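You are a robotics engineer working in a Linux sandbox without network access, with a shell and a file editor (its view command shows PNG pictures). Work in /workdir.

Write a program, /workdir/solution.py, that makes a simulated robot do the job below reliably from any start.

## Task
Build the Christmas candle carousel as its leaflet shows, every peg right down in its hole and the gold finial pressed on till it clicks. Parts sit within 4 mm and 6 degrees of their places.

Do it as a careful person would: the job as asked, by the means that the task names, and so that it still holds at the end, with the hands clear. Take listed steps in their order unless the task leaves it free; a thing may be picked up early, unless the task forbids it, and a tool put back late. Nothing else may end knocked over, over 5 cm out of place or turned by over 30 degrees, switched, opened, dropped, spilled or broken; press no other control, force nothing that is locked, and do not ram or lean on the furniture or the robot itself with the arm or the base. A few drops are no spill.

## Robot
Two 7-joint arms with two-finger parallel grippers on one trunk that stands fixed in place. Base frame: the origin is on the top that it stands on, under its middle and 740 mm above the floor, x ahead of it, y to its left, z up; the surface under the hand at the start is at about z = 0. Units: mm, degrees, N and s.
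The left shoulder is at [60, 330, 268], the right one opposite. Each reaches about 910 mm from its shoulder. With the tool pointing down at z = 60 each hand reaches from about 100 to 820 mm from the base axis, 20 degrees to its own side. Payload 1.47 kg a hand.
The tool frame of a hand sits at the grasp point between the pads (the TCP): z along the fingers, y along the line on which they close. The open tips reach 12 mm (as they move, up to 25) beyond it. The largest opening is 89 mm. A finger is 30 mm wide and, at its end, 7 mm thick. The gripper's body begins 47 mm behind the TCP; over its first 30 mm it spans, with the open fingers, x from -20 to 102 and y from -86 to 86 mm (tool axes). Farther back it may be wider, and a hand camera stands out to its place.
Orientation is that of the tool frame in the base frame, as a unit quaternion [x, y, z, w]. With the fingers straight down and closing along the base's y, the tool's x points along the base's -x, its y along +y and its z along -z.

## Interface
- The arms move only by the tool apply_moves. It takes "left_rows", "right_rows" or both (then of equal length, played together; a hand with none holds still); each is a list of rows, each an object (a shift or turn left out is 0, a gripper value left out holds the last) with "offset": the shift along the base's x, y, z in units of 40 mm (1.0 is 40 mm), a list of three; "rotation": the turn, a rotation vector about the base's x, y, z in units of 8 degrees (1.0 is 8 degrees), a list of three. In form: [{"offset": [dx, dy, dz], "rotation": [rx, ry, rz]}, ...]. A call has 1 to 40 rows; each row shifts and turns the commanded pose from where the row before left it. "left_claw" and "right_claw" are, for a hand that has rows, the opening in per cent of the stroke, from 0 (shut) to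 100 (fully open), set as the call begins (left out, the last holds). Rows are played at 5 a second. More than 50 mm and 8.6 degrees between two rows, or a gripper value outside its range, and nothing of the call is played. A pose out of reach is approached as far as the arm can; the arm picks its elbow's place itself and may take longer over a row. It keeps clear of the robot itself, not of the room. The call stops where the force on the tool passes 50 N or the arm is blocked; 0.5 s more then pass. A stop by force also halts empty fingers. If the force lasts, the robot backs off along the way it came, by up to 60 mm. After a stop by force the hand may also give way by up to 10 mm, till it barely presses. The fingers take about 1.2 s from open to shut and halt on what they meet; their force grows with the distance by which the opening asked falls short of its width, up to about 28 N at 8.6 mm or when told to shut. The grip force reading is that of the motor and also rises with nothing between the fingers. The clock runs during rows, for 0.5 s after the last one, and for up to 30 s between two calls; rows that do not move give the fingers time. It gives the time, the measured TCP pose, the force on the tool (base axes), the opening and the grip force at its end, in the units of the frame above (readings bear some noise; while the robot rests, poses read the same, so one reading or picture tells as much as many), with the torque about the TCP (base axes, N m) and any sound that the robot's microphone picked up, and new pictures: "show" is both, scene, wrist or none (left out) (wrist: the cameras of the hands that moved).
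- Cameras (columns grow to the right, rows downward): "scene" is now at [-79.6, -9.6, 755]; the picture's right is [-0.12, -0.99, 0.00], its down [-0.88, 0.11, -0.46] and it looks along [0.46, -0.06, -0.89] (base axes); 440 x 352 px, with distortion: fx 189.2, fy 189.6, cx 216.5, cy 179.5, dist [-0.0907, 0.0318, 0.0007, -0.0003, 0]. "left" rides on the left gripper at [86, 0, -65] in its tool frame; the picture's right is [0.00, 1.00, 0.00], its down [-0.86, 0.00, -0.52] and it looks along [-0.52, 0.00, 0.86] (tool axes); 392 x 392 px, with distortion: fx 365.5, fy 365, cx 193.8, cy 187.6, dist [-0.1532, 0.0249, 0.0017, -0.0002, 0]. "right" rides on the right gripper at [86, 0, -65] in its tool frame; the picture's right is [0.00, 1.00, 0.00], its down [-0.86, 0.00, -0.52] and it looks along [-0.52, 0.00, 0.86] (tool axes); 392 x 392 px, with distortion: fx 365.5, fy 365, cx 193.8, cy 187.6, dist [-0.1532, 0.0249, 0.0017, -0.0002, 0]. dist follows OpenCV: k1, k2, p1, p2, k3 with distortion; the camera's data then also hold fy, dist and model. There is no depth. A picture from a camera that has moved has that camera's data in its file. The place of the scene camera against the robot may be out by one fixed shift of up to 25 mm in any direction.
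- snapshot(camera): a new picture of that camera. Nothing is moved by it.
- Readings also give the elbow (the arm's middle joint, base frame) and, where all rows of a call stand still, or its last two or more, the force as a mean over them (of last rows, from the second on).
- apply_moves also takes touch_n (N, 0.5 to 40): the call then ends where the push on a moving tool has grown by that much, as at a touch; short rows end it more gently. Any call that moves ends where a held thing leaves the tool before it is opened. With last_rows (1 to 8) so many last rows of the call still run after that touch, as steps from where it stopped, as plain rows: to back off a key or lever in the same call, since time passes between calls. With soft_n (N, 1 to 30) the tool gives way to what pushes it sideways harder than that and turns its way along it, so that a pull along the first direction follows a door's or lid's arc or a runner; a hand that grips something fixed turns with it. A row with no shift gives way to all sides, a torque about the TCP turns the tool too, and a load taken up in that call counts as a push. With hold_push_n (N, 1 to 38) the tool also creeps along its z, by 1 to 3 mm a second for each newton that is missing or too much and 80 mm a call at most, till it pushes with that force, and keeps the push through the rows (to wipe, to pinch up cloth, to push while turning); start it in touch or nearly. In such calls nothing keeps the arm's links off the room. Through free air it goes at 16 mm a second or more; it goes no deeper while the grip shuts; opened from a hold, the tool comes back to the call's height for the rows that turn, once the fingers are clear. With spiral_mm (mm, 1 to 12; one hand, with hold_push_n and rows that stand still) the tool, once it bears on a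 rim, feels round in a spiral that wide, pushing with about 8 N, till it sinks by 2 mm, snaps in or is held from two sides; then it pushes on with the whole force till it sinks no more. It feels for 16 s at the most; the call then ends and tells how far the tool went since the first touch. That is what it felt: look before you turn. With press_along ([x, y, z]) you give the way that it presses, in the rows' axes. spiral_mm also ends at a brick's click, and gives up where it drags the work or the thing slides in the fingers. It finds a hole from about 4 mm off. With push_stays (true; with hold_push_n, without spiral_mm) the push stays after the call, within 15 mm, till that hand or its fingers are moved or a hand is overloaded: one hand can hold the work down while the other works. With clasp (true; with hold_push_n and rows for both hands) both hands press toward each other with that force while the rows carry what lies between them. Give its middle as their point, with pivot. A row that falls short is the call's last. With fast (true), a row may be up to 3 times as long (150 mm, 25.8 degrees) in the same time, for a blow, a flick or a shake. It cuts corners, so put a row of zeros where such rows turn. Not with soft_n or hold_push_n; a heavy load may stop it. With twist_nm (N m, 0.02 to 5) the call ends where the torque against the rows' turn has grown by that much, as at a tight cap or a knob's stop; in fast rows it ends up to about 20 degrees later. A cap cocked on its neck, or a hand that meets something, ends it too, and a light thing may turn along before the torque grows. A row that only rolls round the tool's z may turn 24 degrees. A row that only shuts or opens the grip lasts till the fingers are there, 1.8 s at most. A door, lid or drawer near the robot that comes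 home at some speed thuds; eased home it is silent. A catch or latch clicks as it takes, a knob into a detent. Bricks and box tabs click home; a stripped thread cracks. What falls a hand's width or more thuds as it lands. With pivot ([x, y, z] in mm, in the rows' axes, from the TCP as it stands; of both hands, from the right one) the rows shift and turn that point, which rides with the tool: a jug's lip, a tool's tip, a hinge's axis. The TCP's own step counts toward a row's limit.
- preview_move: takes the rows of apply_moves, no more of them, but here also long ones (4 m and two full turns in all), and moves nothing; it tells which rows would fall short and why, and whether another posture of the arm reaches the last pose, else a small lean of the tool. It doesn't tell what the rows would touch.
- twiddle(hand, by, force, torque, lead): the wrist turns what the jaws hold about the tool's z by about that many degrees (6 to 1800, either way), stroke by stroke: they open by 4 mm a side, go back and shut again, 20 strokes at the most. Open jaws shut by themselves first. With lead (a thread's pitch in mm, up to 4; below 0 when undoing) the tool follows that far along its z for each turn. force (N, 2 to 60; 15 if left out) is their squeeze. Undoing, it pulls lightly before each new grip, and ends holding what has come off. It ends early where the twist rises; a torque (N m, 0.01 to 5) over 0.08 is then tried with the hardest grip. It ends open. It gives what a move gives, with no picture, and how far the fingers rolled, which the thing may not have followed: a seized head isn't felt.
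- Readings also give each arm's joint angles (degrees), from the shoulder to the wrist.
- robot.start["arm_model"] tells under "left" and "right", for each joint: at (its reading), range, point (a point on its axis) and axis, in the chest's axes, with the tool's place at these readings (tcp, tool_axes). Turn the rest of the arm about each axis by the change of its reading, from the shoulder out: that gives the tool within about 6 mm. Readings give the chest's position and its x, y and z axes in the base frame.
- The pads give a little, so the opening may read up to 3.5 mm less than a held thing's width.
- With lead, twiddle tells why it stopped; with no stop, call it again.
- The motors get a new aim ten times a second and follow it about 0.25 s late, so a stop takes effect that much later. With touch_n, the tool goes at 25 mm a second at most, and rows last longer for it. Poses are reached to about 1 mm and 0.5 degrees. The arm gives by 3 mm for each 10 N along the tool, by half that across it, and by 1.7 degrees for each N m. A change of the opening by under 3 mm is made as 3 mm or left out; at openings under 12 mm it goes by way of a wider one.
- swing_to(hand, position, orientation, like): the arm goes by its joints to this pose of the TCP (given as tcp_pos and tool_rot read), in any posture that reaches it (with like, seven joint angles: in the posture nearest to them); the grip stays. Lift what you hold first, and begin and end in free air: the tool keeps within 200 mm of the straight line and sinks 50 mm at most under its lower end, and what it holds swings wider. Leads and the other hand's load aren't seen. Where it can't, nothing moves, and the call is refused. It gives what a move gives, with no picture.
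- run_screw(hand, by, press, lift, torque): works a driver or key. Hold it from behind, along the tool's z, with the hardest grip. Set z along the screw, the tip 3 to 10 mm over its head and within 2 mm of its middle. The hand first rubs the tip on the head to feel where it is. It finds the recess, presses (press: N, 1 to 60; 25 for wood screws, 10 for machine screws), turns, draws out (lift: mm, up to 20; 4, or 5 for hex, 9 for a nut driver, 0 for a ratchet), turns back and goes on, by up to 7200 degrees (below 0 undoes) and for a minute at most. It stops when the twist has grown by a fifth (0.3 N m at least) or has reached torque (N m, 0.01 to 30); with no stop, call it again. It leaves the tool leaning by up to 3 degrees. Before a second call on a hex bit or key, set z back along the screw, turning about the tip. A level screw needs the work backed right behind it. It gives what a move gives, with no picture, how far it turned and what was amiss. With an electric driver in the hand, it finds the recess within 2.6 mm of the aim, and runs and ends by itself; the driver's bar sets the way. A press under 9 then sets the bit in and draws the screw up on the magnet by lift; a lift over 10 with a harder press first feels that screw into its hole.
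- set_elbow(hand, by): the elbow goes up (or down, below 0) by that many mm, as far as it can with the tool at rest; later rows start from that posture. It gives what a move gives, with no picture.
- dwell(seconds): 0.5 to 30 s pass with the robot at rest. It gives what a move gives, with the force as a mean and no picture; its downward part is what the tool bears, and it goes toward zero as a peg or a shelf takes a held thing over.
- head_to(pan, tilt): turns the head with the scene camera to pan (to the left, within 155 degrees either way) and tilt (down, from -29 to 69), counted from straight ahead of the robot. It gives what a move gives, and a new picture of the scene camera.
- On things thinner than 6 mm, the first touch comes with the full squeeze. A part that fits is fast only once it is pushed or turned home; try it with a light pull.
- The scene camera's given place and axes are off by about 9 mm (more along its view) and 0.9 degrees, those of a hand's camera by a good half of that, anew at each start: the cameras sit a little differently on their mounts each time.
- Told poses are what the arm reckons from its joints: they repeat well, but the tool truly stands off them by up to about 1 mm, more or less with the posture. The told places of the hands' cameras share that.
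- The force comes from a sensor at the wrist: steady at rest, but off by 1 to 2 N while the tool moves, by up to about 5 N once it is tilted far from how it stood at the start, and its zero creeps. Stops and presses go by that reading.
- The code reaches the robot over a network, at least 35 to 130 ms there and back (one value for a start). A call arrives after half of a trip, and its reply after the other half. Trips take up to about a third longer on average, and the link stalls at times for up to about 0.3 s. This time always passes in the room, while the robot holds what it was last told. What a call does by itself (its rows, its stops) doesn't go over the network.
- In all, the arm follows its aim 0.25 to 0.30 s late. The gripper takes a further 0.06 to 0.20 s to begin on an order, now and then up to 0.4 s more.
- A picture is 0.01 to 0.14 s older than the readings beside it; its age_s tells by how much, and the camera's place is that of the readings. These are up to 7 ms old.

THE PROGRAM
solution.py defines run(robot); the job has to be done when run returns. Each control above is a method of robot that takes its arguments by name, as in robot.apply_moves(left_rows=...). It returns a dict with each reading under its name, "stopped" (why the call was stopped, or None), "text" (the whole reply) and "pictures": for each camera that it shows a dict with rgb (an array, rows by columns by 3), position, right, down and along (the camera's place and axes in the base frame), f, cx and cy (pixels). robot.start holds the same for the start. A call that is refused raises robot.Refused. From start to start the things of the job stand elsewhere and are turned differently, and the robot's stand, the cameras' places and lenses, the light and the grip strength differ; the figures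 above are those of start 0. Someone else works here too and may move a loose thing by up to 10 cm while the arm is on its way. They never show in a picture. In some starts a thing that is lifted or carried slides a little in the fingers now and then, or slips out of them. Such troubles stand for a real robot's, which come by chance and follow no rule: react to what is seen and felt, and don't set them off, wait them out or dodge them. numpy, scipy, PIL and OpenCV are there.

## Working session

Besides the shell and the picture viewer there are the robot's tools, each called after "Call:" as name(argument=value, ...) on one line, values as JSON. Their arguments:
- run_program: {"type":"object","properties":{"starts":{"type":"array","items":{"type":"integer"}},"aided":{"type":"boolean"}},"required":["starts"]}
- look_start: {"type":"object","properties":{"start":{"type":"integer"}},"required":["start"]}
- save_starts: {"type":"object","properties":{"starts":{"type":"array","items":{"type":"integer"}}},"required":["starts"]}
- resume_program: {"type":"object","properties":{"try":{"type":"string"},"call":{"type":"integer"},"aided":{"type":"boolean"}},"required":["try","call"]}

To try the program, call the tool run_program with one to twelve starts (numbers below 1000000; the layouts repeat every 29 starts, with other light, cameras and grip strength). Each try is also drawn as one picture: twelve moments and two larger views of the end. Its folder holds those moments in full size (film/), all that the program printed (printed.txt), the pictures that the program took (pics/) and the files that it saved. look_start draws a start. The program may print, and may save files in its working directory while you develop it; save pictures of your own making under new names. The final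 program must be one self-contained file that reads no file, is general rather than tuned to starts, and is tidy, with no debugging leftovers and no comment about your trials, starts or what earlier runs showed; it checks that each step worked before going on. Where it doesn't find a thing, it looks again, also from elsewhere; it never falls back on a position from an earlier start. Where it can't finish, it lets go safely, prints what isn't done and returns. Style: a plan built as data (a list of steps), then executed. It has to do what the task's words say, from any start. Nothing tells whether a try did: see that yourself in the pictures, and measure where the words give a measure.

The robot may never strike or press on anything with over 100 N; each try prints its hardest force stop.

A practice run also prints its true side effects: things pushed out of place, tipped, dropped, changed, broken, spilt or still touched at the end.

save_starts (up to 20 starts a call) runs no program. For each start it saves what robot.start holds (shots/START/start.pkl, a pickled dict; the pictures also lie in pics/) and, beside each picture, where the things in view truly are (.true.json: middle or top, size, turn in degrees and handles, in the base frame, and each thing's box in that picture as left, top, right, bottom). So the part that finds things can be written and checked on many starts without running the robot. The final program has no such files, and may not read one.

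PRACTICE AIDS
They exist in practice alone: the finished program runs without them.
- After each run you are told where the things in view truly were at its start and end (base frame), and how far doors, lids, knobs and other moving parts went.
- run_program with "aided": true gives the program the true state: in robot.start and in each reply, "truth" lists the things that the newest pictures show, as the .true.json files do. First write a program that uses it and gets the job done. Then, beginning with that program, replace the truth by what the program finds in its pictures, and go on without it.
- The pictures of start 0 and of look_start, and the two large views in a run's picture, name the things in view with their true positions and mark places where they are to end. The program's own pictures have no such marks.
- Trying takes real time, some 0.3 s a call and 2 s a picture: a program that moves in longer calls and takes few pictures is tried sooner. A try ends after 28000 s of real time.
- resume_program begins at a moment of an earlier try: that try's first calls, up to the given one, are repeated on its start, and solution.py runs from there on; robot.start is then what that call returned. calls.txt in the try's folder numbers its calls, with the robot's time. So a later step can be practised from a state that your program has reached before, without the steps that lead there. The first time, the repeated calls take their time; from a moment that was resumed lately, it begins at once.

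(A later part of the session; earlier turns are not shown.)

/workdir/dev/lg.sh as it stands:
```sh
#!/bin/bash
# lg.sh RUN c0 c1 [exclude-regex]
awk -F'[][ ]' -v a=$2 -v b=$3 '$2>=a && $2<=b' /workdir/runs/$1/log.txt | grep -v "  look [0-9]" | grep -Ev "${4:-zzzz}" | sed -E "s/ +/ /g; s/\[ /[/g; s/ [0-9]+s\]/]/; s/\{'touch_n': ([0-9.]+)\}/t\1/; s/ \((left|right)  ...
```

```bash
cd /workdir && grep -nE "found|forget|MISSING" runs/026_start120/log.txt | cut -c1-150 | head -70; W=190 dev/lg.sh 026_start120 800 823
```

```text
9:[7 18s]   found base 0.93 [340.6 181.2  -0.3  25.4  -0.   -0.3]
68:[43 88s]   found stand 0.86 [365.  -36.1   0.2  10.1  -0.1   0.2]
69:[43 88s]   found pillar 0.91 [257.  -28.7   7.4  12.1  -0.1   0.1]
70:[43 88s]   found pillar 0.91 [326.1 -16.6   7.6  10.5  -0.2   0. ]
71:[43 88s]   found pillar 0.9 [395.1  -4.4   7.7  11.   -0.2  -0. ]
72:[43 88s]   found spindle 0.81 [463.5   8.1   6.6   9.    0.    0.1]
73:[43 88s]   found candle 0.72 [492.3 -40.1   6.4  10.1   0.3  -0.2]
74:[43 88s]   found candle 0.69 [393.9 -57.9   6.1   9.8   0.2  -0.4]
75:[43 88s]   found candle 0.6 [444.7 -47.5   6.3   9.6  -1.    0.8]
76:[43 88s]   found vane rack 0.78 [384.  480.2   0.9  -0.5  -0.4   0. ]
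77:[43 88s]   found leaflet 0.78 [496.  368.    3.   -1.    1.2   0.4]
78:[43 88s]   found turntable 0.67 [267.4 383.5   0.1  36.7  -0.1  -0.5]
79:[43 88s]   found crown 0.84 [ 358.  -235.6   -0.9  -19.6    0.1   -0.2]
80:[43 88s]   found hub 0.88 [294.1 491.7  -0.6  -5.3  -0.1   0.1]
81:[43 88s]   found toadstool 0.84 [167.3 -45.1  -0.6   2.7   0.4  -0.1]
82:[43 88s]   found fir tree 0.93 [184.6 143.   -0.1   0.2   0.3   0. ]
83:[43 88s]   found fir tree 0.93 [157.5  27.8  -0.5  -0.6  -0.   -0.1]
84:[43 88s]   found finial 0.79 [103.7 522.6   9.1  98.7 -88.9  23.1]
85:[43 88s]   found vane 0.92 [288.2 554.2  17.4 134.   12.4 -27.7]
86:[43 88s]   found vane 0.67 [553.9  27.6  18.9  16.9  13.6 -27.5]
87:[43 88s]   found vane 0.45 [353.5 533.4  34.7  89.5  -4.4 161.3]
88:[43 88s]   found vane 0.43 [ 410.7  627.8   32.4 -101.9    6.8  -40.5]
89:[43 88s]   found vane 0.43 [445.5 348.6  43.3 174.1   5.4 151.8]
90:[43 88s]   found vane 0.43 [392.3 637.5  33.7 -97.2  -9.3 -89.9]
356:[198 430s]   forget vane [ 459.5 -224.7   17.3   29.5   13.8  -29.5]
357:[198 430s]   found vane 0.91 [ 459.5 -224.7   17.3   29.5   13.9  -29.6]
709:[398 834s]   forget crown [ 357.5 -235.3   20.3  -19.5    0.1    0.6]
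710:[398 834s]   forget crown [ 357.5 -235.3   20.3  -19.5    0.1    0.6]
721:[405 849s]   found crown 0.84 [ 357.7 -234.7   -0.3  100.7   -0.1    0. ]
920:[511 1106s] REFUSED swing_to it found no way there; nothing moved
925:[516 1112s] REFUSED swing_to it found no way there; nothing moved
945:[531 1145s]   forget finial [ 98.  580.8   7.4 179.7 -83.5  -1.2]
946:[531 1145s]   found finial 0.78 [  98.   580.8    7.2 -175.   -82.9   -6.7]
1041:[586 1250s]   forget vane [346.4 536.2  36.2  77.6   3.5 152.5]
1051:[592 1268s]   found vane 0.59 [466.7 691.3  18.  -32.   13.6 -29.1]
1151:[642 1410s]   forget vane [392.3 637.5  33.7 -97.2  -9.3 -89.9]
1161:[648 1427s]   MISSING vane 1
1186:[665 1468s]   forget vane [356.2 512.4  27.    8.8   6.7  45.6]
1187:[665 1468s]   found vane 0.47 [ 484.4  203.9  120.7   38.3   57.  -174.8]
1188:[665 1468s]   found vane 0.44 [ 396.5  628.6   25.5 -100.9  -13.   -86.2]
1203:[673 1516s]   forget vane [ 484.4  203.9  120.7   38.3   57.  -174.8]
1216:[682 1541s]   found vane 0.61 [360.5 507.6  25.6  -0.   -0.4   0.2]
[800] . seat/looks_right/look/look r [243.5 85.7 325.5] F [-1.6 -1.5 -0.3] w 88.8 {'show': 'wrist'} 
[800] refit hub [174, 175] 0.76 d [0.6 0.1 -0. 0.8 -0.2 0.2] -> [337. 186. 189.2 28. 2.1 1.3]
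[800] refit vane [174, 175] 0.71 d [0.4 -0.2 0.2 -0.3 0.3 0. ] -> [356.2 174.6 213.2 -32.1 4.2 -1.7]
[800] SEATED vane [0.4, 0.0, 0.2, -0.4, 0.1, 0.0] 0.71 yaw 2.0 parent yaw 2.1
[800] === advance setting 6 x vane on the hub real 2148 cpu 369 mem 266
[800] choose vane [360.4 507.4 25.7 -0. -0.4 0.2] firm-direct 0.2 s -> None
[800] choose vane [360.4 507.4 25.7 -0. -0.4 0.2] peg_-direct 0.1 s -> None
[800] choose vane [360.4 507.4 25.7 -0. -0.4 0.2] turn-relay 0.6 s -> None
[800] choose vane [400.3 483.3 13.4 99.2 -50.7 150.9] firm-direct 0.0 s -> None
[800] choose vane [400.3 483.3 13.4 99.2 -50.7 150.9] peg_-direct 0.2 s -> None
[800] choose vane [400.3 483.3 13.4 99.2 -50.7 150.9] turn-relay 0.2 s -> None
[800] choose vane [360.4 507.4 25.7 -0. -0.4 0.2] make-direct 18.9 s -> ('left', 'cost', 12.1, 'grasp', [76.8, -7.1, 22.6, 177.1, 5.4, 151.8], 'take', [-2.9, -5.8, 28.5], 'leave', [259.9, 24
[801] . take/get_hold/park/travel/swing r [265.6 -482.6 440.1] F [-1.8 -0.4 -0.7] w 88.8 
[802] . take/get_hold/open/set_opening l [356. 177.4 305.4] F [0.5 1. -0.8] w 64.9 {'left_claw': 73.03370786516854} 
[803] . take/get_hold/go/travel/glide l [355.7 177.7 345. ] F [0.4 0.9 -0.9] w 64.9 
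[804] . take/get_hold/go/travel/swing l [429.6 470.1 194.8] F [0.5 -1.6 0.9] w 64.9 
[805] . take/get_hold/go/travel/glide l [429.9 468.3 106.5] F [0.4 -1.6 1.3] w 64.9 
[806] . take/get_hold/last_look/look l [429.7 468.2 106.2] F [0.5 -1.4 1.3] w 64.9 {'show': 'wrist'} 
[806] refit vane rack [176] 0.62 d [0.2 -0.4 0.1 0.1 0. 0.2] -> [383.9 479.9 -0.1 -0.2 0. -0. ]
[806] refit vane [176] 0.9 d [-0.3 0.4 -0. -0.2 -0.1 -0.6] -> [360.2 507.3 25.9 -0.4 -0.4 0.2]
[807] . take/get_hold/shut_on/glide l [430.9 474.7 98. ] F [0.9 -1.5 1.2] w 64.9 
[808] . take/get_hold/shut_on/glide l [433.3 485. 76.4] F [0.5 -1.3 1.2] w 64.9 t4 STOP row 7
[809] . take/get_hold/shut_on/glide l [432.8 483.6 77.9] F [0.8 -1.2 1. ] w 64.9 
[810] . take/get_hold/shut_on/glide l [429.6 469.3 106.3] F [1. -1.7 0.5] w 64.9 
[810] TROUBLE Trouble("the fingers didn't get round the vane") at ['advance', 'add_part', 'fit_in', 'take', 'get_hold', 'shut_on']
[810] === advance setting 6 x vane on the hub real 2202 cpu 395 mem 266
[811] . make_sure_of/inspect/open/set_opening l [429.6 469.5 106.1] F [1.2 -1.7 0.5] w 88.8 {'left_claw': 100.0} 
[812] . make_sure_of/inspect/close_view/view_from/travel/swing l [416.1 499.6 136.1] F [0.6 -1.3 0.5] w 88.8 
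[813] . make_sure_of/inspect/close_view/view_from/travel/swing l [407.1 513.4 164.8] F [0.4 -0.6 0.1] w 88.8 
[814] . make_sure_of/inspect/close_view/view_from/look l [406.9 513. 164.5] F [0.5 -0.4 0.2] w 88.8 {'show': 'wrist'} 
[815] . make_sure_of/inspect/close_view/view_from/travel/swing l [407.2 443.9 149. ] F [0.1 -0.9 -0.1] w 88.8 
[816] . make_sure_of/inspect/close_view/view_from/look l [407.1 443.9 149. ] F [0.2 -0.7 0.3] w 88.8 {'show': 'wrist'} 
[816] refit vane rack [177, 178] 0.8 d [0.8 1.1 -0.1 0. -0. -0.1] -> [384.6 481.1 -0.2 -0.3 -0. 0. ]
[816] refit vane [177, 178] 0.86 d [0.6 -0.1 -0.2 -1.4 0.2 0.4] -> [361.7 508.3 25.6 -0.1 -0.2 -1.2]
[816] choose vane [361.7 508.3 25.6 -0.1 -0.2 -1.2] firm-direct 0.2 s -> None
[816] choose vane [361.7 508.3 25.6 -0.1 -0.2 -1.2] peg_-direct 0.1 s -> None
[816] choose vane [361.7 508.3 25.6 -0.1 -0.2 -1.2] turn-relay 0.7 s -> None
[816] choose vane [400.3 483.3 13.4 99.2 -50.7 150.9] firm-direct 0.0 s -> None
[816] choose vane [400.3 483.3 13.4 99.2 -50.7 150.9] peg_-direct 0.2 s -> None
[816] choose vane [400.3 483.3 13.4 99.2 -50.7 150.9] turn-relay 0.3 s -> None
[816] choose vane [361.7 508.3 25.6 -0.1 -0.2 -1.2] make-direct 20.1 s -> ('left', 'cost', 14.9, 'grasp', [81.7, -4.3, 17.9, -6.8, -13.4, -152.7], 'take', [173.4, 13.7, -26.1], 'leave', [254
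[817] . take/get_hold/open/set_opening l [407.1 443.9 149. ] F [0.3 -0.7 0.1] w 64.9 {'left_claw': 73.03370786516854} 
[818] . take/get_hold/go/travel/glide l [426.5 477. 100.4] F [0.9 -0.6 1.2] w 64.9 
[819] . take/get_hold/last_look/look l [426.6 476.9 100.8] F [1.1 -0.7 1. ] w 64.9 {'show': 'wrist'} 
[819] refit vane rack [179] 0.7 d [-0. 0.2 0.2 -0. 0. 0. ] -> [384.6 481.3 -0. -0.2 0. -0. ]
[819] refit vane [179] 0.92 d [0.1 -0.3 0.3 1.2 -0.1 -0.3] -> [361.7 508.2 26.1 -0.3 -0.3 0. ]
[819] refit vane rack [179, 177, 178] 0.79 d [0.1 -0.3 0. 0. -0. -0.1] -> [384.7 481. 0. -0.3 -0. 0. ]
[819] refit vane [179, 177, 178] 0.88 d [-0.1 -0. 0.1 -1.3 0. 0.2] -> [361.7 507.9 26.2 -0.2 -0.3 -1.2]
[820] . take/get_hold/shut_on/glide l [428.2 481.2 92.8] F [0.9 -1.2 1.1] w 64.9 
[821] . take/get_hold/shut_on/glide l [433.5 488.7 76.9] F [1. -1.2 1. ] w 64.9 t4 STOP row 6
[822] . take/get_hold/shut_on/glide l [433.2 488.6 78.9] F [1. -1.1 0.7] w 64.9 
[823] . take/get_hold/shut_on/glide l [425.6 476.6 100.9] F [0.7 -0.7 0.5] w 64.9 
[823] TROUBLE Trouble("the fingers didn't get round the vane") at ['advance', 'add_part', 'fit_in', 'take', 'get_hold', 'shut_on']
[823] === advance setting 6 x vane on the hub real 2265 cpu 424 mem 266
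```

```bash
cd /workdir && cat src/40_bench.py src/80_builder.py
```

```text
# ---------------------------------------------------------------- what stands where

# How many there are of each, with those first that help to tell the later ones.
INVENTORY = {BASE: 1, STAND: 1, RACK: 1, LEAFLET: 1, TURNTABLE: 1, CROWN: 1, HUB: 1, TOADSTOOL: 1, TREE: 2, FINIAL: 1,
             VANE: 6, PILLAR: 3, CANDLE: 3, SPINDLE: 1}
# How far a part may shift and turn in its seat.
PLAY = {BASE: (3, 3, 0.2, 0.1, 0.1, 1.5), TURNTABLE: (1.5, 1.5, 0.3, 0.3, 0.3, 5), CROWN: (1.5, 1.5, 0.4, 0.3, 0.3, 1),
        SPINDLE: (0.5, 0.5, 0.5, 0.3, 0.3, 0.01), HUB: (1.3, 1.3, 0.5, 1, 1, 5), PILLAR: (0.7, 0.7, 0.3, 1, 1, 0.01)}
ANY_PLAY = (1.5, 1.5, 3, 3, 3, 3)
ROTORS = (TURNTABLE, HUB)
VANE_DROOP = shift(z=0.6) @ turn("y", 2)


def holes_for(shape, holder):
    """The poses in which a shape goes into the holder."""
    holes = [seat for step in INSERTS if (step.shape, step.parent) == (shape, holder.shape) for seat in step.seats]
    return [holder.pose @ hole for hole in holes or STORED[shape][1]]


def in_its_hole(thing):
    """The pose in which the thing sits straight and right down in its hole. What turns freely keeps its turn."""
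    hole = min(holes_for(thing.shape, thing.home), key=lambda one: apart(one, thing.pose)[0])
    if thing.shape in ROTORS:
        return hole @ turn("z", bearing((inv(hole) @ thing.pose)[:, 0]))
    if (thing.shape, thing.home.shape) == (VANE, HUB):
        return hole @ VANE_DROOP
    return nearest_twin(thing.shape, hole, thing.pose)


def at_rest(thing, heights):
    """The pose that is most like the thing's own, of those in which it rests at one of the heights."""
    up, lowest = thing.pose[2, :3], thing.cloud[:, 2].min()
    rest = min(rests(thing.shape),
               key=lambda one: norm(one[2, :3] - up) if thing.shape is VANE else abs(one[2, 2] - up[2]))
    axis = 0 if thing.shape is VANE or rest[2, 2] > 0.99 else 2
    place = shift(*thing.centre[:2], min(heights, key=lambda height: abs(height - lowest)))
    return place @ turn("z", bearing(thing.pose[:, axis]) - bearing(rest[:, axis])) @ rest


class Bench:
    """The things on the mat, as far as the pictures have shown them."""

    def __init__(self):
        self.things, self.dropped = [], {}
        self.fixtures = [Thing(POST, np.eye(4))] + [Thing(COLUMN, shift(60, 330 * side)) for side in SIDE.values()]

    def of(self, *shapes):
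        return [thing for shape in shapes for thing in self.things if thing.shape is shape]

    def missing(self, shape):
        return INVENTORY[shape] - len(self.of(shape))

    def riders(self, thing):
        """What sits in the thing, and what sits in that."""
        return [rider for one in self.things if one.home is thing for rider in (one, *self.riders(one))]

    def turning_with(self, thing):
        """What sits in a part that turns freely, and so shows how that is turned."""
        return self.riders(thing) if thing.shape in ROTORS else []

    def twist(self, rotor):
        """How far a part that turns freely is out of line with the base."""
        base, = self.of(BASE)
        return wrap(bearing((inv(base.pose) @ rotor.pose)[:, 0]), rotor.shape.period)

    def lined_up(self, rotor):
        """The pose in which a part that turns freely is in line with the base and over its middle.

        The hub gets there as the spindle sways about its foot.
        """
        base, = self.of(BASE)
        aside = (base.pose - rotor.pose)[:3, 3] * (1, 1, 0)
        sway = np.degrees(np.cross(UP, aside) / apart(rotor.pose, rotor.home.pose)[0]) * (rotor.shape is HUB)
        return nudged(rotor.pose @ turn("z", -self.twist(rotor)), np.r_[aside, sway])

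    def built(self, *shapes):
        """The parts of these shapes that are in the carousel."""
        carousel = [part for base in self.of(BASE) for part in (base, *self.riders(base))]
        return [thing for thing in self.of(*shapes) if thing in carousel]

    def loose(self, *shapes):
        return [thing for thing in self.of(*shapes) if thing not in self.built(*shapes)]

    def strays(self):
        """The parts that lie loose on the carousel."""
        base, = self.of(BASE)
        return [thing for thing in self.loose(*PARTS)
                if norm((thing.centre - base.centre)[:2]) < 100 and thing.centre[2] > base.deck]

    def neighbours(self, thing):
        """The loose parts that are near enough to be in a hand's way, the nearest first."""
        distances = {other: norm((other.cloud - thing.centre)[:, :2], axis=1).min()
                     for other in self.loose(*PARTS) if other is not thing and other.home not in self.of(STAND)}
        return sorted((other for other in distances if distances[other] < 130), key=distances.get)

    def free_seats(self, step):
        parent, = self.built(step.parent)
        taken = [inv(parent.pose) @ thing.pose for thing in self.things if thing.home is parent]
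        return [seat for seat in step.seats if all(apart(seat, other)[0] > 9 for other in taken)]

    @property
    def middle(self):
        return self.of(BASE)[0].pose[1, 3] if self.of(BASE) else 0.0

    def on_mat(self, points):
        return (np.abs(np.asarray(points)[..., :2] - (320, self.middle + 30)) < (380, 590)).all(-1)

    @property
    def obstacles(self):
        fences = [shift(720 if self.of(LEAFLET) else 520), shift(300, self.middle - 640) @ turn("z", -90)]
        return self.things + self.fixtures + [Thing(BEYOND, fence) for fence in fences]

    @property
    def reserved(self):
        """The room that the whole carousel will take."""
        return [Thing(envelope(125), base.pose) for base in self.of(BASE)]

    def move(self, thing, frame):
        change = frame @ inv(thing.pose)
        for one in [thing] + self.riders(thing):
            one.pose = change @ one.pose

    def forget(self, thing):
        gone = [thing] + self.riders(thing)
        self.things = [one for one in self.things if one not in gone]

    def write_off(self, thing):
        """Forgets a fallen thing, but for the place that it fell from. It is then looked for in odd places too."""
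        self.dropped.update({one.shape: one.centre for one in [thing] + self.riders(thing)})
        self.forget(thing)

    def in_sight(self, thing, views):
        """Whether enough of the thing would show in the views to miss it."""
        others = [other for other in self.things if other is not thing]
        points = thing.cloud[::1 + len(thing.shape.cloud) // 60]
        return any(view.shows(points, others).mean() > 0.45 for view in views)

    def best_fit(self, thing, views, spread):
        """A copy of the thing, fitted to the views: as it would sit or lie by itself, or else within wider spreads."""
        spread, guesses = np.array(spread, float), []
        load = [Thing(one.shape, inv(thing.pose) @ in_its_hole(one)) for one in self.turning_with(thing)]
        others = [other for other in self.things if other not in (thing, *self.turning_with(thing))]
        if thing.home:
            tries, askew = [(in_its_hole(thing), [spread])], False
        else:
            heights = [0.0] + [top.deck for top in self.of(RACK, STAND, BASE, TURNTABLE) if top is not thing]
            tries = [(at_rest(thing, heights), [np.minimum(spread, (99, 99, 0.5, 1.5, 1.5, 99))]),
                     (thing.pose, [spread])]
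            askew = max(apart(nearest_twin(thing.shape, tries[0][0], thing.pose), thing.pose)) > 5
            if askew and thing.merit > GOOD:
                tries.reverse()

        def group(frame):
            return [Thing(thing.shape, frame)] + [Thing(one.shape, frame @ one.pose) for one in load]

        for frame, spreads in tries + [(thing.pose, [2.5 * spread, spread])]:
            hinge = frame if thing.home else pose(thing.centre)
            for allowed in spreads + [0.4 * spreads[-1]]:
                frame = correction(group(frame), views, allowed, others, hinge) @ frame
                frame = frame if thing.home else slid_along(Thing(thing.shape, frame), views, others)
            guess, *carried = group(nearest_twin(thing.shape, frame, thing.pose))
            guess.merit = likeness(guess, views, others + carried, 0.7) - 0.04 * bool(guesses)
            guesses.append(guess)
            if max(one.merit for one in guesses) > GOOD and len(guesses) > askew:
                break
        return max(guesses, key=lambda one: one.merit)

    def refit(self, thing, views, spread):
        """Moves the thing to where the views show it. Tells whether they do show it there."""
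        guess = self.best_fit(thing, views, spread)
        if guess.merit > LIKELY:
            self.move(thing, guess.pose)
            thing.merit = guess.merit
            for one in self.turning_with(thing):
                one.pose = in_its_hole(one)
        return guess.merit > LIKELY

    def find_top_side(self, vane, views):
        """From afar, a vane looks alike either way up. Takes it to lie the way that these close views bear out."""
        guesses = []
        for _ in range(2):
            guesses.append(self.best_fit(vane, views, looseness(vane, 3)))
            vane.pose = vane.pose @ shift(z=16) @ turn("x", 180)
        if guesses[1].merit > max(guesses[0].merit, SURE):
            vane.pose = guesses[1].pose

    def find_attitude(self, thing, views):
        """Takes a loose thing to lean or lie in whatever way these close views bear out clearly better than its own."""
        others = [other for other in self.things if other is not thing]
        guesses = tumbled(thing.shape, views, others,
                          lambda at: norm(at - thing.centre, axis=-1) < thing.shape.radius + 15)
        for guess in best_of(guesses, views, others, 1):
            if guess.merit > max(SURE, likeness(thing, views, others) + 0.06):
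                thing.pose, thing.merit = guess.pose, guess.merit

    def fallen(self, views):
        """The parts of the carousel that the views should show in their seats, and don't."""
        base, = self.of(BASE)
        return [part for part in self.riders(base)
                if self.in_sight(part, views) and likeness(part, views, self.things, 0.7) < LIKELY
                and self.best_fit(part, views, ANY_PLAY).merit < LIKELY]

    def nested(self, shape, views):
        """Fitted guesses at things of a shape that stand in a hole that is made for them."""
        parents = self.built(*(step.parent for step in INSERTS if step.shape is shape))
        stores = self.of(*STORED.get(shape, ())[:1])
        guesses = [Thing(shape, hole, holder) for holder in parents + stores for hole in holes_for(shape, holder)]
        for guess in guesses:
            guess.pose = fitted(guess, views, (1, 1, 0.5, 1, 1, 2), self.things, guess.pose)
        return [guess for guess in guesses if guess.home in stores or likeness(guess, views, self.things) > GOOD]

    def search(self, shape, views, least=LIKELY):
        """Adds the missing things of a shape that the views show."""
        count, found = self.missing(shape), []
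        if count and shape in (STAND, RACK):
            found = holder_with_contents(shape, views, self.things, self.on_mat)
        elif count and shape is LEAFLET:
            found = best_of(leaflet_guesses(views, self.things), views, self.things, 1)
        elif count:
            dropped = shape in self.dropped
            supports = self.of(RACK, STAND, BASE, TURNTABLE, CROWN) if dropped else self.of(RACK) * (shape is VANE)
            guesses = candidates(shape, views, self.things, 6 + 5 * count + 10 * dropped, self.on_mat, supports)
            guesses += self.nested(shape, views)
            if dropped and views:
                guesses += tumbled(shape, views, self.things, self.on_mat)
            found = best_of(guesses, views, self.things, count)
        self.things += [thing for thing in found if thing.merit > least]
        for pillar in found if shape is PILLAR and shape in self.dropped else ():
            # Both ends look alike; a pillar that has toppled has its foot towards the place that it fell from.
            if pillar.lying and (pillar.centre - self.dropped[shape])[:2] @ pillar.pose[:2, 2] < 0:
                pillar.pose = pillar.pose @ shift(z=141.3) @ DOWN

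    def review(self, views, held=(), least=LIKELY):
        """Drops the things that the views should show and don't, and looks for all that are missing."""
        for thing in [one for one in self.things if one.home is None and one not in held]:
            if self.in_sight(thing, views) and self.best_fit(thing, views, 0.5 * looseness(thing, 4)).merit < LIKELY:
                if thing.shape is BASE:
                    self.follow_base(thing, views)
                else:
                    self.forget(thing)
        for shape in INVENTORY:
            self.search(shape, views, least)

    def follow_base(self, base, views):
        """Finds the base anew, with all that is built on it."""
        others = [thing for thing in self.things if thing is not base and thing not in self.riders(base)]
        for found in best_of(candidates(BASE, views, others, 10, self.on_mat), views, others, 1):
            self.move(base, nearest_twin(BASE, found.pose, base.pose))

    def register(self, guides, views):
        """Fits the guides to the views, then each view to the guides. Tells whether the views show the guides."""
        for _ in range(2):
            seen = [self.refit(guide, views, PLAY[guide.shape]) for guide in guides]
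            self.align(guides, views)
            if any(seen):
                return True
        return False

    def align(self, things, views):
        """Corrects the told pose of each view a little, so that all agree on where the things are."""
        hinge = pose(np.mean([thing.centre for thing in things], axis=0))
        for view in views:
            view.told = inv(correction(things, [view], (1, 1, 1, 0.15, 0.15, 0.15), self.things, hinge)) @ view.told


# ---------------------------------------------------------------- building

PATIENCE = 16
PROUD = 1.4
# Roll and pitch in which a vane may be laid down, with a cost. From the cheap ones it comes to rest with its peg down.
VANE_LAYS = {(-28, 12): 0, (-15, 11): 0.3, (0, 8): 0.8, (20, 4): 2, (35, 1): 3,
             (-82, -6): 12, (-100, -6): 13, (150, 0): 16}
# Where the fingertips press on a part, their opening, and the most force. They straddle the finial's spike.
PRESSES = {FINIAL: ((0, 0, 36), 8, 41), VANE: ((11, 0, 13), 0, 5)}


class Builder:
    """Carries out the steps of a plan."""

    def __init__(self, robot, plan):
        self.plan, self.bench = plan, Bench()
        self.crew = Crew(robot, self.bench)
        self.troubles = (Trouble, robot.Refused)
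        self.actions = {Clear: self.clear, Insert: self.add_part, Press: self.press_home, Turn: self.line_up}
        self.inspected, self.left_poses, self.clicked, self.passed, self.goes = {}, [], set(), set(), Counter()
        self.surveys = self.pushes = 0
        self.at_carousel = self.finished = False
< truncated lines 290-404 >
...g.lying and not thing.shape.period and thing not in self.crew.held:
            thing.pose = levelled(thing)

    def choose(self, thing, goals, above, grasps):
        """The best transfer of the thing to one of the goals, by the hand that holds it or else by either; or None."""
        holders, best = [arm for arm in self.crew.arms if arm.held], None
        choice = [Grasp(inv(arm.grip), arm.opening, 0) for arm in holders] or grasps(thing)
        shorts = (0, 2.5, 5) if thing.shape in (TREE, TOADSTOOL) or holders else (0,)
        for arm in (holders or self.crew.arms) if choice and goals else ():
            space = self.crew.space(arm, [thing], [REST])
            best = best_transfer(space, thing, choice, goals, above, shorts, best.cost if best else np.inf) or best
        return best

    def free_spots(self, thing):
        """The three places on the mat with the most room for a thing. Tall things need a wider berth."""
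        points = np.vstack([other.cloud for other in self.bench.obstacles + self.bench.reserved if other is not thing])
        spots = np.array([spot for spot in product(range(120, 520, 20), range(-520, 600, 20))
                          if -400 < spot[1] - self.bench.middle < 470], float)
        room = np.minimum(cKDTree(points[:, :2]).query(spots)[0], thing.shape.radius + 60)
        room += np.minimum(cKDTree(points[points[:, 2] > 70, :2]).query(spots)[0], 200) / 4
        room -= norm(spots - thing.centre[:2], axis=1) / 50
        for _ in range(3):
            yield spots[room.argmax()]
            room[norm(spots - spots[room.argmax()], axis=1) < 100] = -np.inf

    def free_places(self, thing, anyhow=False):
        """Poses on the mat in which the thing may be laid down, each after a cost for taking it again."""
        shape, goals, retaking = thing.shape, [], {}
        spaces = [self.crew.space(arm, [thing], [REST], self.bench.reserved) for arm in self.crew.arms]
        lays = [(3 * rest, attitude, rest) for rest, attitude in enumerate(rests(shape))]
        if shape is VANE:
            lays = [(cost, turn("y", pitch) @ turn("x", roll), 0) for (roll, pitch), cost in VANE_LAYS.items()]
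        if anyhow:
            lays.append((25, pose(axes=thing.pose[:3, :3]), -1))
        spots = enumerate(self.free_spots(thing))
        for (rank, spot), yaw, (cost, attitude, rest) in product(spots, range(0, 360, 30), lays):
            place, laid = shift(*spot) @ turn("z", yaw), shape.standing(attitude)
            resting = Thing(shape, place @ rests(shape)[rest])
            if spaces[0].gap(resting.cloud) > 15:
                if (rank, yaw, rest) not in retaking:
                    before = sum(np.less(apart(resting.pose, left), (80, 40)).all() for left in self.left_poses)
                    retaking[rank, yaw, rest] = 6 * before + min(unhandiness(space, resting) for space in spaces)
                goal = place @ shift(*-moved(laid, shape.centre)[:2]) @ laid
                goals.append((cost + rank + retaking[rank, yaw, rest], goal))
        return goals

    # ------------------------------------------------------------ looking again

    def look_again(self):
        self.surveys += 1
        self.crew.survey((40, -40, 0)[self.surveys % 3])

    def relocate(self, thing):
        """Looks for a thing that isn't where it was, first round that place and then everywhere."""
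        self.bench.write_off(thing)
        self.bench.review(self.crew.look_round(thing.centre), self.crew.held, SURE)
        if self.bench.missing(thing.shape):
            self.look_again()

    def find_anew(self, thing):
        """Looks how a thing has come to rest."""
        _, views = self.crew.inspect(thing)
        self.bench.forget(thing)
        before = self.bench.of(thing.shape)
        self.bench.search(thing.shape, views, SURE)
        self.inspected.update({new: views for new in self.bench.of(thing.shape) if new not in before})
        if self.bench.of(thing.shape) == before:
            self.relocate(thing)

    def audit(self):
        """Looks the carousel over, and looks for the parts that have fallen out of it. Tells whether none has."""
        base, = self.bench.of(BASE)
        views = self.crew.look_at_carousel()
        if not self.bench.register(self.bench.built(BASE, *ROTORS), views):
            self.bench.follow_base(base, self.crew.look_round(base.centre))
        fallen = self.bench.fallen(views)
        for part in fallen:
            self.bench.write_off(part)
        for part in fallen:
            if self.bench.missing(part.shape):
                self.relocate(part)
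        for crown in self.bench.built(CROWN):
            if len(self.bench.built(PILLAR)) < 3 and not self.bench.riders(crown):
                crown.home = None
        return not fallen

    # ------------------------------------------------------------ taking and laying down

    def take(self, transfer, lift):
        arm = transfer.arm
        if not arm.held:
            self.get_hold(transfer, lift)
            self.note_held(arm, transfer.thing, transfer.grasp)
            in_a_hole = transfer.thing.shape in RODS and transfer.thing.pose[2, 2] > 0.7
            arm.glide(shift(*20 * (transfer.thing.pose[:3, 2] if in_a_hole else UP)) @ arm.tool, 4)
            arm.glide(shift(z=lift - 20) @ arm.tool, 15)

    def note_held(self, arm, thing, grasp):
        thing.home, arm.held, arm.grip, self.pushes = None, thing, inv(grasp.frame), 0

    def get_hold(self, transfer, lift):
        arm, thing, grasp = transfer.arm, transfer.thing, transfer.grasp
        tool = thing.pose @ grasp.frame
        arm.tried.append(tool)
        self.crew.park(arm.other)
        self.crew.open(arm, min(STROKE, grasp.width + 2 * transfer.take_clearance))
        self.crew.go(arm, [tool @ shift(z=-BACK_OFF), tool, shift(z=lift) @ tool])
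        self.last_look(arm, thing)
        self.shut_on(arm, thing, grasp)

    def shut_on(self, arm, thing, grasp):
        """Feels its way to the grasp from just before it, and checks that the fingers shut on the thing."""
        tool, opening = thing.pose @ grasp.frame, arm.opening
        arm.glide(tool @ shift(z=-BACK_OFF + 10), 10)
        touched = arm.glide(tool @ shift(z=-12), 5, touch_n=4) or arm.glide(tool, 3, touch_n=3)
        reached = apart(arm.tool, tool)[0] < (2.5 if touched else 5)
        if touched:
            arm.glide(arm.tool @ shift(z=-1.6))
        if reached:
            arm.set_opening(0)
        if not reached or not -6 < arm.opening - grasp.width < 3:
            arm.set_opening(opening)
            arm.glide(tool @ shift(z=-BACK_OFF), 8)
            thing.merit = LIKELY
            raise Trouble(f"the fingers didn't {'shut on' if reached else 'get round'} the {thing.shape.name}")

    def turn_over(self, thing):
        """Takes a vane by its peg and passes it to the other hand. Tells whether there was a way to."""
        if thing.shape is not VANE:
            return False
        if not self.crew.held:
            transfer = self.choose(thing, [(0, shift(z=20 + HOVER) @ thing.pose)], 20 + HOVER, peg_grasps)
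            if transfer:
                self.take(transfer, 20 + HOVER)
                self.turn_over(thing)
            return bool(transfer)
        hands = Handover(self.crew)
        grasp = hands.meet()
        if grasp:
            self.shut_on(hands.taker, thing, grasp)
            hands.giver.let_go(6)
            self.note_held(hands.taker, thing, grasp)
            hands.giver.glide(hands.giver.tool @ shift(z=-BACK_OFF), 6)
        return bool(grasp)

    def last_look(self, arm, thing):
        """Measures a thing with the hand that is about to take it."""
        planned, view, earlier = thing.pose, arm.look(), self.inspected.pop(thing, [])
        if self.bench.in_sight(thing, [view]):
            if not self.crew.confirm(thing, [view]):
                self.relocate(thing)
                raise Trouble(f"the {thing.shape.name} wasn't where it had been")
            if max(apart(planned, thing.pose)) > 9:
                thing.merit = LIKELY
                raise Trouble(f"the {thing.shape.name} has shifted")
            if earlier:
                self.bench.align([thing], earlier)
                self.crew.confirm(thing, [view] + earlier)

    def lay_down(self, transfer):
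        arm, thing = transfer.arm, transfer.thing
        tool = transfer.goal @ inv(arm.grip)
        self.crew.go(arm, [shift(z=20 + HOVER) @ tool, tool, tool @ shift(z=-BACK_OFF)])
        if not arm.glide(shift(z=12) @ tool, 5, touch_n=4):
            arm.glide(shift(z=transfer.short) @ tool, 2, touch_n=1.5)
        arm.let_go(transfer.leave_clearance)
        arm.glide(arm.tool @ shift(z=-BACK_OFF), 6)
        self.find_anew(thing)

    def relay(self, thing, grasps, anyhow=False):
        """Moves the thing to a free place on the mat, unlike those left before. Tells whether there was a way to."""
        self.left_poses.append(thing.pose)
        transfer = self.choose(thing, self.free_places(thing, anyhow), 20 + HOVER, grasps)
        if transfer:
            self.take(transfer, 20 + HOVER)
            self.lay_down(transfer)
        return bool(transfer)

    def put_aside(self, *things):
        """Gets one of the things out of the way, the first that can be taken."""
        for grasps, thing in product((turning_grasps, makeshift_grasps), things):
            self.make_sure_of(thing)
            if self.relay(thing, grasps, anyhow=True):
                return
        self.look_again()
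        raise Trouble("no hand has room for the next move")

    # ------------------------------------------------------------ work on the carousel

    def fit_in(self, thing, step, grasps):
        """Takes the thing to a free seat, and sets it in unless it has slid. Tells whether there was a way to."""
        parent, = self.bench.built(step.parent)
        seats = [(0, parent.pose @ seat @ turn("z", spin))
                 for seat in self.bench.free_seats(step) for spin in range(0, 360, step.shape.period or 15)]
        transfer = self.choose(thing, seats, step.entry + HOVER, grasps)
        if transfer:
            self.take(transfer, step.entry + HOVER)
            seating = Seating(self.crew, transfer, step)
            if seating.approach():
                self.seat(seating)
        return bool(transfer)

    def seat(self, seating):
        """Sets a part in and checks it. A vane doesn't sink by its weight, so one that stands proud is pressed down."""
        part, clicks = seating.part, seating.arm.clicks
        self.at_carousel, self.pushes = True, self.pushes + 1
        seating.insert()
        felt = seating.height
        if seating.arm.clicks > clicks:
            self.clicked.add(part)
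        seating.release()
        right = seating.looks_right()
        if part.shape is VANE and max(felt, off_its_hole(part)[2, 3]) > PROUD:
            self.press_on(part)
            right = seating.looks_right()
        if not right:
            raise Trouble(f"the carousel looks wrong after setting the {part.shape.name}")
        self.at_carousel = False

    def line_up(self, step):
        """Takes hold of a part that sits in the one to be turned, and leads it round."""
        rotor, = self.bench.built(step.shape)
        if max(apart(rotor.pose, self.bench.lined_up(rotor))) < step.within:
            return self.passed.add(step)
        transfers = [self.choose(handle, [(0, handle.pose)], 10, firm_grasps)
                     for handle in self.bench.built(*step.handles)]
        if not any(transfers):
            raise Trouble(f"no hand can get at the {rotor.shape.name}")
        transfer = min(filter(None, transfers), key=lambda one: one.cost)
        arm, self.at_carousel = transfer.arm, True
        self.get_hold(transfer, 10)
        try:
            for _ in range(3):
                seen = self.bench.register([rotor], [arm.look()])
                distance, angle = apart(rotor.pose, self.bench.lined_up(rotor))
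                if not seen or distance > 20 or max(distance, angle) < 0.6 * step.within:
                    break
                arm.glide(self.bench.lined_up(rotor) @ inv(rotor.pose) @ arm.tool, 1.5, touch_n=3)
        finally:
            arm.let_go(transfer.take_clearance)
        arm.glide(arm.tool @ shift(z=-BACK_OFF), 6)
        self.at_carousel = not self.bench.register([rotor], [arm.look()])
        if self.at_carousel:
            raise Trouble(f"the {rotor.shape.name} isn't as it was")
        if abs(self.bench.twist(rotor)) < step.within and apart(rotor.pose, self.bench.lined_up(rotor))[0] < 3.5:
            self.passed.add(step)

    def press_home(self, step):
        part, = self.bench.built(step.shape)
        self.at_carousel = True
        if not self.press_on(part):
            raise Trouble(f"the {part.shape.name} didn't click")
        self.at_carousel = False

    def presser(self, part):
        """The arm and the tool pose that are handiest for pressing on a part."""
        (spot, opening, _), ways = PRESSES[part.shape], []
        for arm in self.crew.arms:
            space = self.crew.space(arm, [part], [REST])
            for spin in range(0, 360, 30):
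                tool = part.pose @ shift(*spot) @ turn("z", spin) @ DOWN @ shift(z=-fingertip(opening))
                gap = space.box_gaps(tool, gripper_boxes(opening, opening), 5).min()
                if gap > 2:
                    cost = awkwardness(arm, tool, opening) + apart(arm.tool, tool)[1] / 180 - gap / 2
                    ways.append((cost, space, tool))
        for _, space, tool in sorted(ways, key=lambda way: way[0]):
            if space.postures([shift(z=BACK_OFF) @ tool, tool]):
                return space.arm, tool
        raise Trouble(f"no hand can get over the {part.shape.name}")

    def press_on(self, part):
        """Presses a part that sits on its seat down from above. Tells whether it has clicked."""
        (spot, opening, force), (arm, tool) = PRESSES[part.shape], self.presser(part)
        arm.tried.append(tool)
        self.crew.open(arm, opening)
        self.crew.go(arm, [shift(z=BACK_OFF) @ tool, tool])
        planned = part.pose
        self.bench.refit(part, [arm.look()], (1.5, 1.5, 0.3, 0.3, 0.3, 0.01))
        tool = shift(*moved(part.pose, spot) - moved(planned, spot)) @ tool
        arm.glide(shift(z=18) @ tool, 8)
        arm.settle(shift(z=15) @ tool, 0.6)
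        arm.glide(shift(z=-4) @ tool, 2, touch_n=3)
        if apart(arm.tool, tool)[0] < LET_GO_BELOW[part.shape] and arm.press(force):
            self.clicked.add(part)
        arm.glide(shift(z=BACK_OFF) @ tool, 6)
        return part in self.clicked


def run(robot):
    builder = Builder(robot, PLAN)
    builder.build()
    builder.leave()
    undone = [str(step) for step in PLAN if builder.left_of(step)] + ["the last check"] * (not builder.finished)
    print("not done: " + ", ".join(undone) if undone else "the carousel is built")
```

```bash
cd /workdir && sed -n 22,142p src/80_builder.py
```

```text
        self.inspected, self.left_poses, self.clicked, self.passed, self.goes = {}, [], set(), set(), Counter()
        self.surveys = self.pushes = 0
        self.at_carousel = self.finished = False

    def left_of(self, step):
        if isinstance(step, Insert):
            return step.count - len(self.bench.built(step.shape))
        if isinstance(step, Press):
            return self.clicked.isdisjoint(self.bench.built(step.shape))
        return step not in self.passed

    def build(self):
        """Works till the carousel has been seen complete, or till many goes in a row have added nothing to it."""
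        chore, fewest, idle = self.crew.rise, np.inf, 0
        while not self.finished and idle < PATIENCE:
            try:
                chore()
                chore, idle = self.proceed, idle + 1
            except self.troubles as trouble:
                print(trouble)
                chore, idle = self.recover, idle + (chore == self.recover)
            left = sum(self.left_of(step) for step in self.plan)
            if left < fewest:
                fewest, idle = left, 0
                for arm in self.crew.arms:
                    arm.tried.clear()

    def proceed(self):
        """Goes on with the first step that isn't done. Clearing and lining up don't hold up the rest for long."""
        steps = [step for step in self.plan
                 if self.left_of(step) and not (isinstance(step, (Clear, Turn)) and self.goes[step] >= 6)]
        if not self.crew.surveyed:
            self.crew.first_survey()
        elif steps:
            self.advance(steps[0])
        else:
            self.finished = self.audit()

    def advance(self, step):
        """Does the next thing that the step needs, once nothing else is in a hand or lies loose on the carousel."""
        wanted = step.shape if isinstance(step, Insert) else None
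        strays = [thing for thing in self.crew.held or self.bench.strays() if thing.shape is not wanted]
        self.goes[step] += 1
        if strays:
            self.put_aside(strays[0])
        else:
            self.actions[type(step)](step)

    def clear(self, step):
        base, = self.bench.of(BASE)
        room, parts = Thing(envelope(step.radius), base.pose), self.bench.of(*PARTS)
        spaces = [self.crew.space(arm, parts, [REST], [room]) for arm in self.crew.arms]
        for thing in self.bench.loose(*step.shapes):
            if norm(thing.centre - base.centre) < 300 and not any(can_take(space, thing, 50) for space in spaces):
                self.make_sure_of(thing)
                if self.relay(thing, turning_grasps) or self.relay(thing, makeshift_grasps):
                    return
        self.passed.add(step)

    def add_part(self, step):
        """Takes a part and seats it, or lays it down so that it can be taken better."""
        things = self.crew.held or self.parts(step.shape)
        if self.crew.held and self.pushes >= 2 and self.relay(things[0], turning_grasps):
            return
        for (to_seat, to_turn), thing in product([(firm_grasps, turning_grasps), (makeshift_grasps,) * 2], things):
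            self.make_sure_of(thing)
            if self.fit_in(thing, step, to_seat) or self.turn_over(thing) or self.relay(thing, to_turn):
                return
        if not self.crew.held:
            self.relocate(thing)
        self.put_aside(*self.crew.held or self.bench.neighbours(thing))

    def recover(self):
        """Brings the hands into free air, looks for what has been dropped, and checks what may have been jolted."""
        dropped = [arm.lost for arm in self.crew.arms if arm.lost]
        for thing in dropped:
            self.bench.write_off(thing)
        for arm in sorted(self.crew.arms, key=lambda one: bool(one.held)):
            arm.lost = None
            with suppress(*self.troubles):
                self.crew.withdraw(arm)
        for thing in dropped:
            self.relocate(thing)
        if self.at_carousel:
            self.at_carousel = False
            self.audit()

    def leave(self):
        """Lays down what is still in a hand, and takes the arms to their rests."""
        for _ in range(3):
            with suppress(*self.troubles):
                for arm in self.crew.arms:
                    self.crew.withdraw(arm)
                for thing in self.crew.held:
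                    self.put_aside(thing)
                return self.crew.park(*self.crew.arms)

    # ------------------------------------------------------------ choosing

    def parts(self, shape):
        """The loose parts of a shape. First come those that lie on something, then those that stand in a holder."""
        if not self.bench.loose(shape):
            self.look_again()
        if not self.bench.loose(shape):
            self.bench.dropped.setdefault(shape, np.zeros(3))
            raise Trouble(f"no {shape.name} is to be seen")
        return sorted(self.bench.loose(shape),
                      key=lambda one: -one.merit - (0.3 if one.home else 0.6 if one.cloud[:, 2].min() > 10 else 0))

    def make_sure_of(self, thing):
        """Has a close look at a part that lies or is in doubt, before a grasp is chosen for it."""
        doubtful = thing.merit < SURE or not thing.home and thing.pose[2, 2] < 0.99
        if doubtful and thing not in self.inspected and thing not in self.crew.held:
            there, self.inspected[thing] = self.crew.inspect(thing)
            if not there:
                self.relocate(thing)
                raise Trouble(f"the {thing.shape.name} wasn't where it had been")
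        if thing.lying and not thing.shape.period and thing not in self.crew.held:
            thing.pose = levelled(thing)

    def choose(self, thing, goals, above, grasps):
```

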